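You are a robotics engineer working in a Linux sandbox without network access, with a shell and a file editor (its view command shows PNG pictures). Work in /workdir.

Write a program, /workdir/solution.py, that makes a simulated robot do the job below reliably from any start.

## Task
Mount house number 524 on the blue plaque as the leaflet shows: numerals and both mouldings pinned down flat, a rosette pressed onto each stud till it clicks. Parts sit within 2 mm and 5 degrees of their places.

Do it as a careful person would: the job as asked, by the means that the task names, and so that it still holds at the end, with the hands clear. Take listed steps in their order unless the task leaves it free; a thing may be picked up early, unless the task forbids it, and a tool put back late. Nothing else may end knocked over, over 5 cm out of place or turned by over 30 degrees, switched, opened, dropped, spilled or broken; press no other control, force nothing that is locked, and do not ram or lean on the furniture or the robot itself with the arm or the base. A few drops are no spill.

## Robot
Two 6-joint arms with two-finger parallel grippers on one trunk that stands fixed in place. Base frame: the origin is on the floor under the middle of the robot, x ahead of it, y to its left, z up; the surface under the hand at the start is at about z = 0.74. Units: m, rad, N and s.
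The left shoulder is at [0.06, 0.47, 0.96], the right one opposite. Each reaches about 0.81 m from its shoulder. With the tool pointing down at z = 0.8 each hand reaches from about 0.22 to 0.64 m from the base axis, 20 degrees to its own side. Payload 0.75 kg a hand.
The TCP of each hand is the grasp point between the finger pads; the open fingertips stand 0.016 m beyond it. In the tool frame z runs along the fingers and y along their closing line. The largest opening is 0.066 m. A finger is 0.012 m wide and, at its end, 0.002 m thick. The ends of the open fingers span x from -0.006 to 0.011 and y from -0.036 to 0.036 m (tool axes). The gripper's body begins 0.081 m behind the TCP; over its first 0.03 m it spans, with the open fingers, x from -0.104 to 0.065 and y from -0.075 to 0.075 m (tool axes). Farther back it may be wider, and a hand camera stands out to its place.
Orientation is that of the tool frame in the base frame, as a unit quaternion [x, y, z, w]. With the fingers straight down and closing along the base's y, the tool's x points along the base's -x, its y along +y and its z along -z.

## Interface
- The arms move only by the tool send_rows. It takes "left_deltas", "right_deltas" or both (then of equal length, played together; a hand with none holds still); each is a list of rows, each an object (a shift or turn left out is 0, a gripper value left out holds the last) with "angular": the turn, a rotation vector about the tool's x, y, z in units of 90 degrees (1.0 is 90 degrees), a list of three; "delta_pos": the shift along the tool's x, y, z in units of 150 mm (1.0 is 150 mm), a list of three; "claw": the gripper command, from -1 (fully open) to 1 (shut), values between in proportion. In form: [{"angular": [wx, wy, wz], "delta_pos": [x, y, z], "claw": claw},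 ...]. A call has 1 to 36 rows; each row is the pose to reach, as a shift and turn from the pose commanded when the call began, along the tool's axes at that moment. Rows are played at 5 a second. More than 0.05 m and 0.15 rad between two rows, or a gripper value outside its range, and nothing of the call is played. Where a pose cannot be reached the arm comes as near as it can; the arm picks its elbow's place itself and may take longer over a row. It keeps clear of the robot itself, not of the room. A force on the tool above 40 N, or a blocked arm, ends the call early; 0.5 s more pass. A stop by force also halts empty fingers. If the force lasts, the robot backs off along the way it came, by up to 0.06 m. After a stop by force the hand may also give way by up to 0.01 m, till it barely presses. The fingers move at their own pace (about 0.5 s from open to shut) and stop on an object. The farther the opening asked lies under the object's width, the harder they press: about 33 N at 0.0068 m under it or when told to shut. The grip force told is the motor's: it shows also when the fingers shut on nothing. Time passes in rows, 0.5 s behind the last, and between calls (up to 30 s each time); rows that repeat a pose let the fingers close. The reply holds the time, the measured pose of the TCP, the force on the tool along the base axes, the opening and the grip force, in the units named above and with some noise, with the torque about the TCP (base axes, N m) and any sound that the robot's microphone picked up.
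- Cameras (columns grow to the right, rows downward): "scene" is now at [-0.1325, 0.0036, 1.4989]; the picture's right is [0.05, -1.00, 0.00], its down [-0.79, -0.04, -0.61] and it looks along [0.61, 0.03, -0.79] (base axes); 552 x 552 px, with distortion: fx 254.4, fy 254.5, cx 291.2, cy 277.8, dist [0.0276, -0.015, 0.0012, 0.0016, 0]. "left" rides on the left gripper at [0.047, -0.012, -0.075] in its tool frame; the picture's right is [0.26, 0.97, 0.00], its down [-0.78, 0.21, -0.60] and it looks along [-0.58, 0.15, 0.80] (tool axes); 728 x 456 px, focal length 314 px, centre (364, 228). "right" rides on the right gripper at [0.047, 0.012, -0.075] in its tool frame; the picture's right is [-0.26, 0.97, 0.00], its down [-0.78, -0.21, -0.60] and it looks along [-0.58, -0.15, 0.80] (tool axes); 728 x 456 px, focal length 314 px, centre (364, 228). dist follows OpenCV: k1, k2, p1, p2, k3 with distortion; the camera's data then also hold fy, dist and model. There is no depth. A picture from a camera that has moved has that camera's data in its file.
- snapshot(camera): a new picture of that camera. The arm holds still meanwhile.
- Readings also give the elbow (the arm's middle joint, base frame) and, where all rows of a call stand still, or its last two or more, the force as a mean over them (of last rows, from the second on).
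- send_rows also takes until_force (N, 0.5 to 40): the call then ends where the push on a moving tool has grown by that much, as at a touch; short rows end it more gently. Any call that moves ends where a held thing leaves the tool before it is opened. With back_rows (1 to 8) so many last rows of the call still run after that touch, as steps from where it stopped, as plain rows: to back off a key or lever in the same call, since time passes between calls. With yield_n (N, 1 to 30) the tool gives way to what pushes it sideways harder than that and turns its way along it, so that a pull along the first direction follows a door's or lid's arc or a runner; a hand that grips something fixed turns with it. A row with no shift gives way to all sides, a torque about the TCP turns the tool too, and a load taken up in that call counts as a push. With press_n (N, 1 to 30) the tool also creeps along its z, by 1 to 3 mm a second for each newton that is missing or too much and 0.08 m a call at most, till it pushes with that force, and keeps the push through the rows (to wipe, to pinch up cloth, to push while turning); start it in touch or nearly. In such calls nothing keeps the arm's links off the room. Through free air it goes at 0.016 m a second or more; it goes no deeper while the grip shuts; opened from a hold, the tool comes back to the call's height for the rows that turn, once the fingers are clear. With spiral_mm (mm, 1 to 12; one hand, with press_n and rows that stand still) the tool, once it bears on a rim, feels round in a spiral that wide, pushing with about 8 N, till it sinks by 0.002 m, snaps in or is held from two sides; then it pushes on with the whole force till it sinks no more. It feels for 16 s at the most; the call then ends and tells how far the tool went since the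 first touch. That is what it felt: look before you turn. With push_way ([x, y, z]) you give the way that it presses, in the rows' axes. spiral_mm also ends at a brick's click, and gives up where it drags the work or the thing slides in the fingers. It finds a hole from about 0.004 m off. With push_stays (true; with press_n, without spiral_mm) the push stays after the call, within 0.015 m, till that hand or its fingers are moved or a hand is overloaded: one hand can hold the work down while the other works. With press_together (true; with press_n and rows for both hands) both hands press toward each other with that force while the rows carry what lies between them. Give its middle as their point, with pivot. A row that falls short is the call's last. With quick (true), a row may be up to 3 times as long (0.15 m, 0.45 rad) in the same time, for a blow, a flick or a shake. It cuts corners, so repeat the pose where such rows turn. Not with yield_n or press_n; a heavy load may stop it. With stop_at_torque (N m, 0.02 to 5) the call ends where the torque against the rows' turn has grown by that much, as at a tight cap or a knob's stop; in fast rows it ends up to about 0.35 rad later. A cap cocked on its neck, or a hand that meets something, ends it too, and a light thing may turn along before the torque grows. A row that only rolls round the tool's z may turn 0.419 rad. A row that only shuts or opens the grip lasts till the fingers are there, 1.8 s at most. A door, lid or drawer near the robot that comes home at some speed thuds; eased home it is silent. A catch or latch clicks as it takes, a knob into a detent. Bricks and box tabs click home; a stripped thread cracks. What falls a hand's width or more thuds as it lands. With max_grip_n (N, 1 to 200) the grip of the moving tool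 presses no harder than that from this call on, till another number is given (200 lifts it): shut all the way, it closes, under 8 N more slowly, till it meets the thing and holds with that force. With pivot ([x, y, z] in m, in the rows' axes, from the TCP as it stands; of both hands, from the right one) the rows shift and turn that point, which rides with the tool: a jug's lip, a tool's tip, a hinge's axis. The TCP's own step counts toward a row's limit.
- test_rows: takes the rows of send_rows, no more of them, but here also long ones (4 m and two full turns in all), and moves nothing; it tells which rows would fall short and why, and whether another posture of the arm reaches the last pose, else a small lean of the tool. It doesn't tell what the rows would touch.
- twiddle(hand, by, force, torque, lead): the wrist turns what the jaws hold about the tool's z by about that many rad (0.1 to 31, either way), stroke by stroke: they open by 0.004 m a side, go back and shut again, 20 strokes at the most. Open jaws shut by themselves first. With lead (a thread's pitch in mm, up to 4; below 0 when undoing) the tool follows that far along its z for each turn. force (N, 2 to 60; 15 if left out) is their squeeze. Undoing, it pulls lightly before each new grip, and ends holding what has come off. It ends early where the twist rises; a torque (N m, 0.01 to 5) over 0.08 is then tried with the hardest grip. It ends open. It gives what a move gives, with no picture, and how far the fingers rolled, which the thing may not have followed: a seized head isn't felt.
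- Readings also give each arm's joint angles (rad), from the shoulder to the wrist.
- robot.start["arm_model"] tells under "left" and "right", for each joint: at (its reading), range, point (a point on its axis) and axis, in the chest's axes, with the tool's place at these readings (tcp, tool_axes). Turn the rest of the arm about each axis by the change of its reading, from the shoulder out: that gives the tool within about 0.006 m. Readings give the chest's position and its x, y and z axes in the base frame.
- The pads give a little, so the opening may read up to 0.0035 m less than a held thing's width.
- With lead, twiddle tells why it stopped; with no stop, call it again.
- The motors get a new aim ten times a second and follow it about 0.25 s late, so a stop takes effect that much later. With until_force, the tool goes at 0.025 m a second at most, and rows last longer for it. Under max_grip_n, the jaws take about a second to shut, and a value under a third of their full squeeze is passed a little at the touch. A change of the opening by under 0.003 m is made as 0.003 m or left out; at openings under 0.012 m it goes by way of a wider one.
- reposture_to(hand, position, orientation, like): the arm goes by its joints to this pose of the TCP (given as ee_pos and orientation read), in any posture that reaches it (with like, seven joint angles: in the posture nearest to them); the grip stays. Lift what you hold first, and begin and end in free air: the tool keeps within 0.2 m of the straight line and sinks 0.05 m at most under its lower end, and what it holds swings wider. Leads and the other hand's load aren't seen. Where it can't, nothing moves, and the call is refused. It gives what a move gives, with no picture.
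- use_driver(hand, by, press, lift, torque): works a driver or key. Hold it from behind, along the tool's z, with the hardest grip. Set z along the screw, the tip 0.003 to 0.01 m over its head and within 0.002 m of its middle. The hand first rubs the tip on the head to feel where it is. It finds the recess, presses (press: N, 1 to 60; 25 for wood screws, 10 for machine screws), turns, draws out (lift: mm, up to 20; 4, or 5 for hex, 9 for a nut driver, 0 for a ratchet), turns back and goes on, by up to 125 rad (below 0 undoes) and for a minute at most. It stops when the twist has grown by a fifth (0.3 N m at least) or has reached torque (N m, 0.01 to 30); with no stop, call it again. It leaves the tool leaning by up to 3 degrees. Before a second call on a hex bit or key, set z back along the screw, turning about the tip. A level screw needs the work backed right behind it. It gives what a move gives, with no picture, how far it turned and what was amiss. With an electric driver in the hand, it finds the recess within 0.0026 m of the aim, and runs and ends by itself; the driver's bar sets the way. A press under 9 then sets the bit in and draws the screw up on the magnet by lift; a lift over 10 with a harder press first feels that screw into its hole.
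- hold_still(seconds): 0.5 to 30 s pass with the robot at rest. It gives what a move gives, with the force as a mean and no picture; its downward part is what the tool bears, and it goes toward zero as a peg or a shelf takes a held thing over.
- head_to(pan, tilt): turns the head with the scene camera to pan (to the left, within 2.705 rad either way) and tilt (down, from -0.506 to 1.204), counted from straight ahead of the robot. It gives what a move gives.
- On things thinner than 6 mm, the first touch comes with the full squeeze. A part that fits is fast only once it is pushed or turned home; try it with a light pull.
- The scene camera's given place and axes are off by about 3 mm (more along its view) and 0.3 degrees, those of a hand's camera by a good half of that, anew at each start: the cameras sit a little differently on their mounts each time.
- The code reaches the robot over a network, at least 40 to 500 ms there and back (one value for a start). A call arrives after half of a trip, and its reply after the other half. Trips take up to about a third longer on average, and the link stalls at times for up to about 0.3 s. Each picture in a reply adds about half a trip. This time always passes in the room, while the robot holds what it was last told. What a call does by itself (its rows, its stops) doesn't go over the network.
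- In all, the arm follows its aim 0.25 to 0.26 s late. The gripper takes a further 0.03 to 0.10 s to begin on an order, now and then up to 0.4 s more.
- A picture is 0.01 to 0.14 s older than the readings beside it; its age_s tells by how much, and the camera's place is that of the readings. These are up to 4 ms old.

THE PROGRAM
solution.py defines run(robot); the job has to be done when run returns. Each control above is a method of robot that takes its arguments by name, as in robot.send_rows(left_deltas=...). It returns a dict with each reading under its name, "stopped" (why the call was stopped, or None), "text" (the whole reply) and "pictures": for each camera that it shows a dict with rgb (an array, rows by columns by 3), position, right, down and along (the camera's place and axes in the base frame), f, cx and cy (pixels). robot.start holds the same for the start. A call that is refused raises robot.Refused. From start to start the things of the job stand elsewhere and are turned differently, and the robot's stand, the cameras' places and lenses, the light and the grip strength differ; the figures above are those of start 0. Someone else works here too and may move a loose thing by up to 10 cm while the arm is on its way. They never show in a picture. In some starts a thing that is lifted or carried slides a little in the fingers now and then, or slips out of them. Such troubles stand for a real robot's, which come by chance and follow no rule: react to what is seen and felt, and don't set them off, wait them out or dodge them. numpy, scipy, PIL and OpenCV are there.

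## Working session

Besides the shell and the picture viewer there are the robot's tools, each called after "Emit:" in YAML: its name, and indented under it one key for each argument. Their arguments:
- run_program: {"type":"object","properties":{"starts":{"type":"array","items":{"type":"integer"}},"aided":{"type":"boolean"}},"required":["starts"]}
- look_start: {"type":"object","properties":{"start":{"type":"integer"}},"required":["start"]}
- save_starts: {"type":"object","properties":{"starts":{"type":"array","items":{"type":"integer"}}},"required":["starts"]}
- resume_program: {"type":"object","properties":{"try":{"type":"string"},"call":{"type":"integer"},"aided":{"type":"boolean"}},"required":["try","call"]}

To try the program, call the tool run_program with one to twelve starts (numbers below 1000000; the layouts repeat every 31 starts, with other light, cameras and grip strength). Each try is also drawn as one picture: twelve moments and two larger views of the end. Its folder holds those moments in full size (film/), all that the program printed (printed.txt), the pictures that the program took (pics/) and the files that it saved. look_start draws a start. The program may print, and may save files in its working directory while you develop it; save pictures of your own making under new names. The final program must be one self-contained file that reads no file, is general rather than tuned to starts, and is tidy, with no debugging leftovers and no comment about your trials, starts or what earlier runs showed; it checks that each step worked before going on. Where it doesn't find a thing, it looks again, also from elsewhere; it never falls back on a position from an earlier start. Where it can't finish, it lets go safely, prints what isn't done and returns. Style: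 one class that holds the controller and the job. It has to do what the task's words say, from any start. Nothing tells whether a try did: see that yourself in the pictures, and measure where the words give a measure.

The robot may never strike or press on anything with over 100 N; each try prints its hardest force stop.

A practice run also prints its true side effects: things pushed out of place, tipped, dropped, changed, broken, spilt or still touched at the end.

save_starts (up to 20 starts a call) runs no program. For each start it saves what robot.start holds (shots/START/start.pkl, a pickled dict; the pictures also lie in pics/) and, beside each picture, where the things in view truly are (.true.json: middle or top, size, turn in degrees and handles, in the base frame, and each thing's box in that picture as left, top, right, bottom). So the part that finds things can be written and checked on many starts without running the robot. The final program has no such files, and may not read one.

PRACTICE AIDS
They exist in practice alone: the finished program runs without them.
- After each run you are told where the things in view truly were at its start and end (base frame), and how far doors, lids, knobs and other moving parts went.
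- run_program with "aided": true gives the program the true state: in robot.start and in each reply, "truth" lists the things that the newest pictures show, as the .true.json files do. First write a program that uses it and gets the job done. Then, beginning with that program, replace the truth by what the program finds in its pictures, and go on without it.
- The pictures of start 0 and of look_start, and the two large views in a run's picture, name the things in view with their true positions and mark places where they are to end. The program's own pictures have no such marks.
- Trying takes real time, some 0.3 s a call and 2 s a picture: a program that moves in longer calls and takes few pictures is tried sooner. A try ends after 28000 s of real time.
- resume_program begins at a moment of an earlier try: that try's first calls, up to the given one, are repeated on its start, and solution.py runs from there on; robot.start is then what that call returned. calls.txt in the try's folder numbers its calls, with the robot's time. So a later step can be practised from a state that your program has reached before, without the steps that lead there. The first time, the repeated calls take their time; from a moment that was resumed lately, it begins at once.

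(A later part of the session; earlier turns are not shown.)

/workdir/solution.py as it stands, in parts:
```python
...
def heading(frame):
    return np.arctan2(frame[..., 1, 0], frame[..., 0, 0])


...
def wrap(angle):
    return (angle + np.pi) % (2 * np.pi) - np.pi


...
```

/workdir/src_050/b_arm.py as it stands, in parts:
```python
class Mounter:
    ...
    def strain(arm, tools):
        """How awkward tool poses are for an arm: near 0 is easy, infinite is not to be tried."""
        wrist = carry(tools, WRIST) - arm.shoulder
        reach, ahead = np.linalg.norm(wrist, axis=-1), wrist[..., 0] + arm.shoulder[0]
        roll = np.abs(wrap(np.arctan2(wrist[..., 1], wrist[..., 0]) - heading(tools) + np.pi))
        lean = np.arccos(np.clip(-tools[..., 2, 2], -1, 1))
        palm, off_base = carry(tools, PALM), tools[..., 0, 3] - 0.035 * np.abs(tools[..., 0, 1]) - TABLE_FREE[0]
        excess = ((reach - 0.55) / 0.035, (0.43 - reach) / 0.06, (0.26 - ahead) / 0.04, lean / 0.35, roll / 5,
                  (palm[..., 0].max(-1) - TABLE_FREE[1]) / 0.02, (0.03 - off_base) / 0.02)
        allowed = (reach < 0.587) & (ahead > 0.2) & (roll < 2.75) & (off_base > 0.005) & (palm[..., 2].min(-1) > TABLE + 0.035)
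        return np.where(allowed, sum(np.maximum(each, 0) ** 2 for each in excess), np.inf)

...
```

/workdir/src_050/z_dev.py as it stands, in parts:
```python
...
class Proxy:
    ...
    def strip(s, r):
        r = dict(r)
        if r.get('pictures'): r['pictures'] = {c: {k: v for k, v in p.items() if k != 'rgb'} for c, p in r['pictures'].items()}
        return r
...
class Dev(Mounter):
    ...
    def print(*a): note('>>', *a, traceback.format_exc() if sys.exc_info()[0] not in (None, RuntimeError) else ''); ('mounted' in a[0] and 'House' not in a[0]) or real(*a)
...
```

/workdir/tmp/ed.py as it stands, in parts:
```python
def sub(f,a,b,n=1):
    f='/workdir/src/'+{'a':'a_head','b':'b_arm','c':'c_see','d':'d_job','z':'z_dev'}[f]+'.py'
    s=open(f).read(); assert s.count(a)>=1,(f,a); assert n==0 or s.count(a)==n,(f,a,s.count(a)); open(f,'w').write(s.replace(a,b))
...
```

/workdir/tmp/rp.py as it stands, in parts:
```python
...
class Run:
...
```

```bash
cd /workdir/tmp; python3 - <<'EOF'
from rp import *
R = Run(50, 105)
print(R.log[261][2]['text'][600:])
for n, s in ((40, 5), (42, 0), (42, 5)):
    L = pickle.load(open(glob.glob(f'/workdir/runs/{n:03d}_start{s}')[0] + '/log.pkl', 'rb'))
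    for i, e in enumerate(L):
        for l in e[2].get('text', '').split('\n'):
            if 'out of reach' in l: print(n, s, i, e[2]['right_ee_pos'], l[40:300])
EOF
awk '/===== upper right rosette/{p=1} /===== lower right rosette/{p=0} p' ../runs/050_start104/notes.txt | cut -c1-150 | tail -n +8 | head -90
```

```text
lbow: [0.1499, -0.201, 1.0751]
right hand out of reach, approached as far as the arm can: row 2 (row 2: the arm would meet the robot's body; short by 0.006 m and 0.017 rad)
right joints allow a turn about the tool's z of: [2.269, 0.0]
chest position: [-0.0001, -0.0, 0.96]
chest axes: [[1.0, 0.0, 0.0001], [0.0, 1.0, 0.0], [-0.0001, 0.0, 1.0]]
head pan, tilt: [0.014, 1.007]
heard: snap
40 5 28 [0.2287, -0.136, 0.8195] ar as the arm can: row 4 (row 4: the arm would meet the robot's body; short by 0.006 m and 0.0 rad)
42 0 65 [0.2248, -0.1563, 0.8211] ar as the arm can: row 6 (row 6: the arm would meet the robot's body; short by 0.005 m and 0.0 rad)
42 0 92 [0.2138, -0.1593, 0.7888] ar as the arm can: row 4 (row 4: the arm would meet the robot's body; short by 0.003 m and 0.0 rad)
42 5 65 [0.2254, -0.1741, 0.8207] ar as the arm can: row 6 (row 6: the arm would meet the robot's body; short by 0.005 m and 0.0 rad)
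42 5 137 [0.2252, -0.1748, 0.8193] ar as the arm can: row 6 (row 6: the arm would meet the robot's body; short by 0.005 m and 0.0 rad)
42 5 213 [0.2259, -0.1738, 0.8194] ar as the arm can: row 6 (row 6: the arm would meet the robot's body; short by 0.004 m and 0.0 rad)
42 5 371 [0.2258, -0.1742, 0.8212] ar as the arm can: row 6 (row 6: the arm would meet the robot's body; short by 0.006 m and 0.0 rad)
 214 grip right 69 placer right lean 24 tilt 0 strain 1.49 1.78
 217   refine pick sup 0.96 n 87 sides [23 33 30 32] [ 664.8 -334.4  757.6   -0.    -0.    21.9] d [-0.4  0.4  2.9 -0.  -0.   0.1]
 220   refine pick sup 0.96 n 86 sides [20 33 33 31] [ 664.5 -334.6  757.8   -0.1   -0.    21.9] d [-0.3 -0.1  0.2 -0.1  0.  -0. ]
 221     sink [-1.2 -0.2 -0.1] [-1.2 -0.2 -0.1]
 221   hold right err [ 1.1 -0.4 -0.4  0.2  0.3  0. ]
 222   gap 0.0188 F [-0.8, 0.9, 3.5]
 224   load sup 0.98 [14 17 11 11] [-1.4  0.2  0.9 -0.   1.5  0. ] gap 0.0188
 226   load sup 1.00 [14 18 12 11] [ 0.1  0.4  0.9 -0.   6.6  0. ] gap 0.0188
 226   plaque r rings 0 sup 0.93 n 150 d [ 0.9 -0.6 -0.1 -0.   0.1  0.1] at [403.4 -95.3  37.2]
 228     creep aim [ 0.  -0.  10.5] at [ 1.  -1.5 13.7  0.1 -0.4 -0.3] F 3.1
 229   load sup 0.98 [14 17 12 11] [-0.   0.4  1.1 -0.   6.1  0. ] gap 0.0188
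 229   plaque r rings 0 sup 0.88 n 112 d [ 0.5 -0.1  0.2  0.   0.  -0. ] at [403.8 -94.6  37.1]
 230     creep aim [-0.  0.  4.] at [ 0.9 -0.4  7.5  0.  -0.2 -0. ] F 3.5
 231     creep aim [-0.   0.   1.5] at [ 1.5 -0.4  6.7 -0.  -0.4 -0.1] F 5.7
 232     bear 5 F [-4.0, -5.8, 4.6] at [1.3 0.4 6.7]
 234   load sup 1.00 [14 18 12 11] [-0.1  0.4  1.3 -0.   6.4  0. ] gap 0.0188
 234   plaque r rings 0 sup 0.91 n 135 d [-0.1 -0.1  0.1 -0.   0.   0. ] at [403.8 -94.8  37.1]
 236     creep aim [ 0.   0.  10.5] at [ 0.4 -0.3 12.  -0.2 -0.1 -0. ] F 3.7
 237   load sup 1.00 [14 18 12 11] [-0.   0.4  1.1 -0.   6.2  0. ] gap 0.0188
 237   plaque r rings 0 sup 0.87 n 109 d [-0.   0.1  0.   0.   0.  -0.1] at [403.8 -94.6  37.1]
 238     creep aim [0. 0. 4.] at [ 2.2  0.2  7.9 -0.  -0.7  0. ] F 3.7
 240   load sup 1.00 [14 18 12 11] [-0.1  0.4  1.3 -0.   6.5  0. ] gap 0.0188
 240   plaque r rings 0 sup 0.91 n 132 d [0.1 0.2 0.1 0.  0.1 0. ] at [403.8 -94.4  37.1]
 242     creep aim [-0.   0.  10.5] at [ 1.2  0.  12.   0.1 -0.2  0.1] F 3.5
 243   load sup 1.00 [14 18 12 11] [ 0.   0.4  1.  -0.   6.1  0. ] gap 0.0188
 243   plaque r rings 0 sup 0.88 n 108 d [ 0.  -0.2  0.   0.   0.  -0. ] at [404.1 -94.5  37.1]
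 244     creep aim [0. 0. 4.] at [ 2.3 -1.2  7.1 -0.1 -0.7 -0.2] F 2.3
 246   load sup 1.00 [14 18 12 11] [-0.1  0.4  1.2 -0.   6.4  0. ] gap 0.0188
 246   plaque r rings 0 sup 0.91 n 129 d [ 0.1  0.2  0.3 -0.   0.  -0. ] at [404.  -94.3  37. ]
 248     creep aim [ 1.5  0.  10.5] at [ 2.7 -0.8 12.8 -0.1 -0.1  0. ] F 2.4
 249   load sup 1.00 [14 18 12 11] [-0.   0.4  1.  -0.   6.2  0. ] gap 0.0188
 249   plaque r rings 0 sup 0.88 n 112 d [-0.2  0.   0.   0.   0.  -0. ] at [403.9 -94.4  37.1]
 250     creep aim [ 1.5 -0.   4. ] at [ 2.2 -1.3  6.7 -0.3 -0.4 -0.1] F 5.4
 251     creep aim [ 1.5 -0.   1.5] at [ 3.  -2.1  6.5 -0.  -0.5  0.2] F 5.3
 253   load sup 1.00 [14 18 12 11] [-0.2  0.4  1.6 -0.   7.1  0. ] gap 0.0188
 253   plaque r rings 0 sup 0.91 n 127 d [-0.1  0.2  0.   0.   0.1 -0. ] at [403.7 -94.2  37. ]
 255     creep aim [-1.5  0.  10.5] at [-1.2  0.2 12.2  0.  -0.   0.1] F 2.9
 256   load sup 0.96 [14 16 10 11] [-0.2  0.4  1.5 -0.   7.   0. ] gap 0.0188
 256   plaque r rings 0 sup 0.85 n 119 d [-0.  -0.2  0.3 -0.   0.   0. ] at [404.  -94.3  37.1]
 257     creep aim [-1.5 -0.   4. ] at [-0.3 -0.3  6.1 -0.1 -0.4 -0. ] F 3.5
 258     creep aim [-1.5 -0.   1.5] at [ 0.5 -0.5  6.2 -0.2 -0.6 -0.1] F 5.5
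 260   load sup 1.00 [14 18 12 11] [-0.2  0.4  1.5 -0.   7.1  0. ] gap 0.0188
 260   plaque r rings 0 sup 0.93 n 138 d [ 0.1 -0.1  0.1 -0.   0.   0. ] at [404.1 -94.2  37.1]
 262     creep aim [ 0.   1.5 10.5] at [ 0.3  1.4 11.4  0.  -0.1 -0.1] F 2.9
 263   load sup 0.98 [14 18 12 11] [-0.1  0.4  1.5 -0.   7.   0. ] gap 0.0188
 263   plaque r rings 0 sup 0.90 n 122 d [-0.1  0.3  0.2 -0.   0.  -0.1] at [403.8 -94.   37. ]
 264     creep aim [0.  1.5 4. ] at [ 1.9  0.5  6.  -0.1 -0.2 -0.1] F 3.0
 266   load sup 1.00 [14 18 12 11] [-0.2  0.3  1.6 -0.   7.2  0. ] gap 0.0188
 266   plaque r rings 0 sup 0.92 n 135 d [ 0.  -0.2  0.1  0.   0.   0. ] at [404.1 -94.1  37.1]
 268     creep aim [ 0.  -1.5 10.5] at [ 1.1 -1.4 11.3 -0.  -0.1 -0.1] F 3.2
 269   load sup 0.98 [14 18 12 11] [-0.1  0.4  1.4 -0.   6.9  0. ] gap 0.0188
 269   plaque r rings 0 sup 0.86 n 107 d [ 0.   0.1 -0.  -0.   0.  -0. ] at [404.1 -94.   37. ]
 270     creep aim [ 0.  -1.5  4. ] at [ 0.7 -1.6  6.2 -0.2 -0.2 -0.1] F 2.5
 271     creep aim [ 0.  -1.5  1.5] at [ 1.8 -2.   5.9 -0.3 -0.4 -0. ] F 7.4
 273   load sup 1.00 [14 18 12 11] [-0.3  0.3  1.9 -0.   8.   0. ] gap 0.0188
 273   plaque r rings 0 sup 0.92 n 134 d [-0.1 -0.1  0.1 -0.   0.   0. ] at [404.1 -94.1  37.1]
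 275     creep aim [ 3.   0.  10.5] at [ 4.5  0.2 12.  -0.  -0.5  0.1] F 3.7
 276   load sup 0.96 [14 17 12 11] [-0.2  0.3  1.7 -0.   7.7  0. ] gap 0.0188
 276   plaque r rings 0 sup 0.87 n 112 d [ 0.1  0.2 -0.2 -0.   0.  -0. ] at [404.1 -93.8  37. ]
 277     creep aim [ 3. -0.  4.] at [ 3.1  0.1  6.2 -0.  -0.2  0.2] F 3.8
 278     creep aim [ 3.  -0.   1.5] at [ 4.  -0.7  6.  -0.  -0.3 -0. ] F 4.5
 279     bear 5 F [8.1, 10.2, 4.1] at [4.1 1.5 5.6]
 281   load sup 1.00 [14 18 12 11] [-0.4  0.2  2.2 -0.   9.4  0. ] gap 0.0188
 281   plaque r rings 0 sup 0.91 n 129 d [-0.2  0.1  0.1  0.   0.  -0.1] at [403.9 -93.8  37. ]
 283     creep aim [-3.   0.  10.5] at [-3.3  0.6 10.4  0.1  0.   0. ] F 3.9
 284   load sup 0.91 [14 16  9 11] [-0.3  0.3  2.1 -0.   8.7  0. ] gap 0.0188
 284   plaque r rings 0 sup 0.84 n 126 d [-0.1  0.2  0.6 -0.   0.   0.1] at [403.8 -93.7  37.1]
 285     creep aim [-3. -0.  4.] at [-3.9  0.2  5.1 -0.1  0.  -0.1] F 4.7
 286     creep aim [-3.  -0.   1.5] at [-1.6 -0.3  3.7 -0.1 -0.1 -0.1] F 4.0
 287     bear 5 F [3.9, 4.9, 4.2] at [-1.  -0.9  3.3]
 290 press
 292   plaque r rings 0 sup 0.78 n 109 d [-0.5 -0.4 -0.1  0.   0.   0. ] at [403.7 -94.3  37.1]
 295     creep err [ 1.1 -0.1  2. ] F 7.2
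 296 !! ['heard: snap']
 296     bear 11 F [3.4, 3.3, 17.2] at [ 0.4 -1.4  2.5]
 298   pressed True
 300   plaque r rings 0 sup 0.83 n 376 d [-0.1  0.5  0.1  0.  -0.2 -0.2] at [403.4 -93.9  36.9]
 300   refine judge sup 0.92 n 83 sides [21 24 30 30] [487.4  26.5 771.   -0.   -0.   36.9] d [ 0.  -0.2  0.1 -0.  -0.  -0. ]
 300 >> upper right rosette: mounted 
```

```bash
cd /workdir/tmp; python3 - <<'EOF'
import pickle, glob, numpy as np
rows = []
for d in sorted(glob.glob('/workdir/runs/0[345][0-9]_start*')):
    try: L = pickle.load(open(d + '/log.pkl', 'rb'))
    except Exception: continue
    for h in ('left', 'right'):
        Q = np.array([[*e[2][h + '_joint angles'], *e[2][h + '_ee_pos'], *e[2][h + '_elbow'], i] for i, e in enumerate(L) if h + '_elbow' in e[2]])
        Q = Q[Q[:, 9] < 0.81]
        if len(Q): k = Q[:, 0].argmax(); rows.append((Q[k, 0], Q[k, 1], d[-12:], h, Q[k, 7:13].round(3).tolist(), int(Q[k, 13])))
rows.sort(reverse=True); print(len(rows)); [print(r) for r in rows[:14]]
print(np.percentile([r[0] for r in rows if r[3] == 'right'], [10, 50, 75, 90, 95]))
EOF
python3 - <<'EOF'
import glob,collections
c=collections.Counter()
for f in sorted(glob.glob('/workdir/runs/0[345][0-9]_start*/notes.txt')):
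    if f.split('/')[-2][:3]<'036': continue
    n=None
    for l in open(f):
        if '=====' in l:
            if n: c[n]+=1
            n=0 if 'rosette' in l else None
        if n is not None and 'creep aim' in l and '10.5] at' in l: n+=1
print(sorted(c.items()))
EOF
cat /workdir/expO.py | head -30
```

```text
172
(np.float64(1.25), np.float64(0.963), '050_start105', 'right', [0.26, 0.118, 0.802, 0.149, -0.204, 1.083], 258)
(np.float64(1.229), np.float64(0.965), '/044_start74', 'right', [0.261, 0.081, 0.799, 0.154, -0.206, 1.082], 250)
(np.float64(1.227), np.float64(0.927), '/034_start43', 'right', [0.268, 0.083, 0.798, 0.153, -0.211, 1.093], 256)
(np.float64(1.223), np.float64(0.297), 's/042_start0', 'right', [0.214, -0.154, 0.791, 0.109, -0.334, 1.229], 93)
(np.float64(1.215), np.float64(0.86), '/037_start54', 'right', [0.247, 0.052, 0.796, 0.153, -0.22, 1.111], 263)
(np.float64(1.213), np.float64(0.948), 's/036_start1', 'right', [0.258, 0.059, 0.783, 0.158, -0.209, 1.087], 621)
(np.float64(1.213), np.float64(0.801), '/037_start51', 'right', [0.253, 0.033, 0.803, 0.15, -0.229, 1.126], 300)
(np.float64(1.204), np.float64(0.92), '050_start113', 'right', [0.267, 0.05, 0.777, 0.158, -0.213, 1.094], 33)
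(np.float64(1.204), np.float64(0.688), '/035_start10', 'right', [0.251, -0.008, 0.801, 0.145, -0.249, 1.154], 414)
(np.float64(1.201), np.float64(0.963), '/036_start25', 'right', [0.262, 0.077, 0.793, 0.162, -0.209, 1.082], 627)
(np.float64(1.199), np.float64(1.068), '/033_start29', 'right', [0.252, 0.082, 0.793, 0.166, -0.198, 1.052], 445)
(np.float64(1.194), np.float64(0.977), '049_start102', 'right', [0.287, 0.097, 0.79, 0.164, -0.208, 1.078], 252)
(np.float64(1.192), np.float64(0.935), '050_start108', 'right', [0.286, 0.079, 0.798, 0.162, -0.213, 1.09], 256)
(np.float64(1.189), np.float64(0.984), '/033_start25', 'left', [0.266, -0.065, 0.78, 0.165, 0.207, 1.076], 586)
[1.0258 1.126  1.18   1.2016 1.2142]
[(1, 201), (2, 20), (3, 2), (5, 2), (9, 2), (26, 1), (43, 1)]
import re
class Ex(Dev):
    def work(m):
        right = m.arms['right']; m.cur = 0
        m.park(m.arms['left']); m.fly(right, pointing((0.32, -0.2, 0.86), 0.8))
        first = True
        for opening in (0.066, 0.034, 0.0):
            m.set_fingers(right, opening)
            origin = inverse(m.forward(right, right.command)[0])
            for lean in (0, 0.3):
                for z in (0.755, 0.78, 0.81, 0.84):
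                    out = []
                    for yaw in (-45, 0, 30, 60, 90, 135, 180):
                        xs = np.arange(0.30, 0.14, -0.005); rows = []
                        for x in xs:
                            step = twist(origin @ pointing((x, -0.15, z), yaw * DEG, lean))
                            rows.append({"delta_pos": (step[:3] / 0.15).tolist(), "angular": (step[3:] / (np.pi / 2)).tolist()})
                        t = P.r.test_rows(right_deltas=rows)['text']
                        if first: note(t); first = False
                        k = re.search(r'rows? (\d+)', t)
                        out.append((int(xs[int(k.group(1)) - 1] * 1000) * (1 if 'body' in t else -1)) if k else 0)
                    note(opening, lean, z, out)
```

```bash
cd /workdir/tmp; python3 - <<'EOF'
import glob,collections
for f in sorted(glob.glob('/workdir/runs/0[345][0-9]_start*/notes.txt')):
    if f.split('/')[-2][:3]<'036': continue
    n=None
    for l in open(f):
        if '=====' in l:
            if n and n>3: print(f.split('/')[-2], name.strip(), n)
            n=0 if 'rosette' in l else None; name=l
        if n is not None and 'creep aim' in l and '10.5] at' in l: n+=1
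EOF
python3 - <<'EOF'
import glob,re,numpy as np
num=lambda s:[float(x) for x in re.findall(r'-?\d+\.?\d*',s)]
rows=[]
for f in sorted(glob.glob('/workdir/runs/0[345][0-9]_start*/notes.txt')):
    if f.split('/')[-2][:3] not in ('036','037','038','039','044','049','050'): continue
    L=open(f).read().split('\n'); ro=False; cur=None
    for l in L:
        if '=====' in l: ro='rosette' in l
        if not ro: continue
        if 'creep aim' in l:
            a=num(l.split('aim')[1])
            if a[2]>10:
                if cur and len(cur)>1: rows.append((0,cur))
                cur=[a]
            elif cur: cur.append(a)
        if l.endswith(' press') and cur: rows.append((1,cur)); cur=None
for ok in (1,0):
    r=[c for o,c in rows if o==ok]; E=np.array([np.subtract(c[-1][3:5],c[-1][:2]) for c in r]); P=np.array([c[-1][3:6] for c in r])
    print(ok,len(r),'landing err',np.percentile(np.hypot(*E.T),[10,50,75,90,98]).round(1),'place',np.percentile(np.hypot(*P[:,:2].T),[10,50,75,90,98]).round(1))
EOF
```

```text
037_start53 184 ===== upper left rosette t 322.6 9
042_start0 38 ===== upper left rosette t 74.6 43
042_start5 38 ===== upper right rosette t 77.2 26
046_start84 206 ===== upper left rosette t 402.9 5
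049_start94 343 ===== upper right rosette t 632.1 5
050_start104 200 ===== upper right rosette t 380.0 9
1 216 landing err [0.2 0.6 0.9 1.2 1.6] place [0.2 0.6 0.9 1.3 1.8]
0 43 landing err [0.4 2.1 2.4 2.7 3.5] place [0.4 2.1 2.6 3.6 4.4]
```

```bash
cd /workdir/tmp; cat > e50.py <<'EOF'
from ed import *
sub('b','''        roll = np.abs(wrap(np.arctan2(wrist[..., 1], wrist[..., 0]) - heading(tools) + np.pi))
''','''        azimuth = np.arctan2(wrist[..., 1], wrist[..., 0])
        across, roll = -azimuth * np.sign(arm.shoulder[1]), np.abs(wrap(azimuth - heading(tools) + np.pi))
''')
sub('b','''(0.26 - ahead) / 0.04, lean / 0.35, roll / 5,
                  (palm[..., 0].max(-1)''','''(0.26 - ahead) / 0.04, (across - 1.17) / 0.06,
                  lean / 0.35, roll / 5, (palm[..., 0].max(-1)''')
EOF
python3 e50.py; cd ..; ./mk.sh; awk 'length>130{print FILENAME": "FNR}' src/[a-d]*.py; grep -n -A14 "def strain(" src/b_arm.py; md5sum solution.py
```

```text
126:    def strain(arm, tools):
127-        """How awkward tool poses are for an arm: near 0 is easy, infinite is not to be tried."""
128-        wrist = carry(tools, WRIST) - arm.shoulder
129-        reach, ahead = np.linalg.norm(wrist, axis=-1), wrist[..., 0] + arm.shoulder[0]
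130-        azimuth = np.arctan2(wrist[..., 1], wrist[..., 0])
131-        across, roll = -azimuth * np.sign(arm.shoulder[1]), np.abs(wrap(azimuth - heading(tools) + np.pi))
132-        lean = np.arccos(np.clip(-tools[..., 2, 2], -1, 1))
133-        palm, off_base = carry(tools, PALM), tools[..., 0, 3] - 0.035 * np.abs(tools[..., 0, 1]) - TABLE_FREE[0]
134-        excess = ((reach - 0.55) / 0.035, (0.43 - reach) / 0.06, (0.26 - ahead) / 0.04, (across - 1.17) / 0.06,
135-                  lean / 0.35, roll / 5, (palm[..., 0].max(-1) - TABLE_FREE[1]) / 0.02, (0.03 - off_base) / 0.02)
136-        allowed = (reach < 0.587) & (ahead > 0.2) & (roll < 2.75) & (off_base > 0.005) & (palm[..., 2].min(-1) > TABLE + 0.035)
137-        return np.where(allowed, sum(np.maximum(each, 0) ** 2 for each in excess), np.inf)
138-
139-    def strain_aloft(self, arm, tools):
140-        """The same for poses in free air, in which the tool may point any way."""
c52ff6cac76b8e4c21569ab77d4be545  solution.py
```

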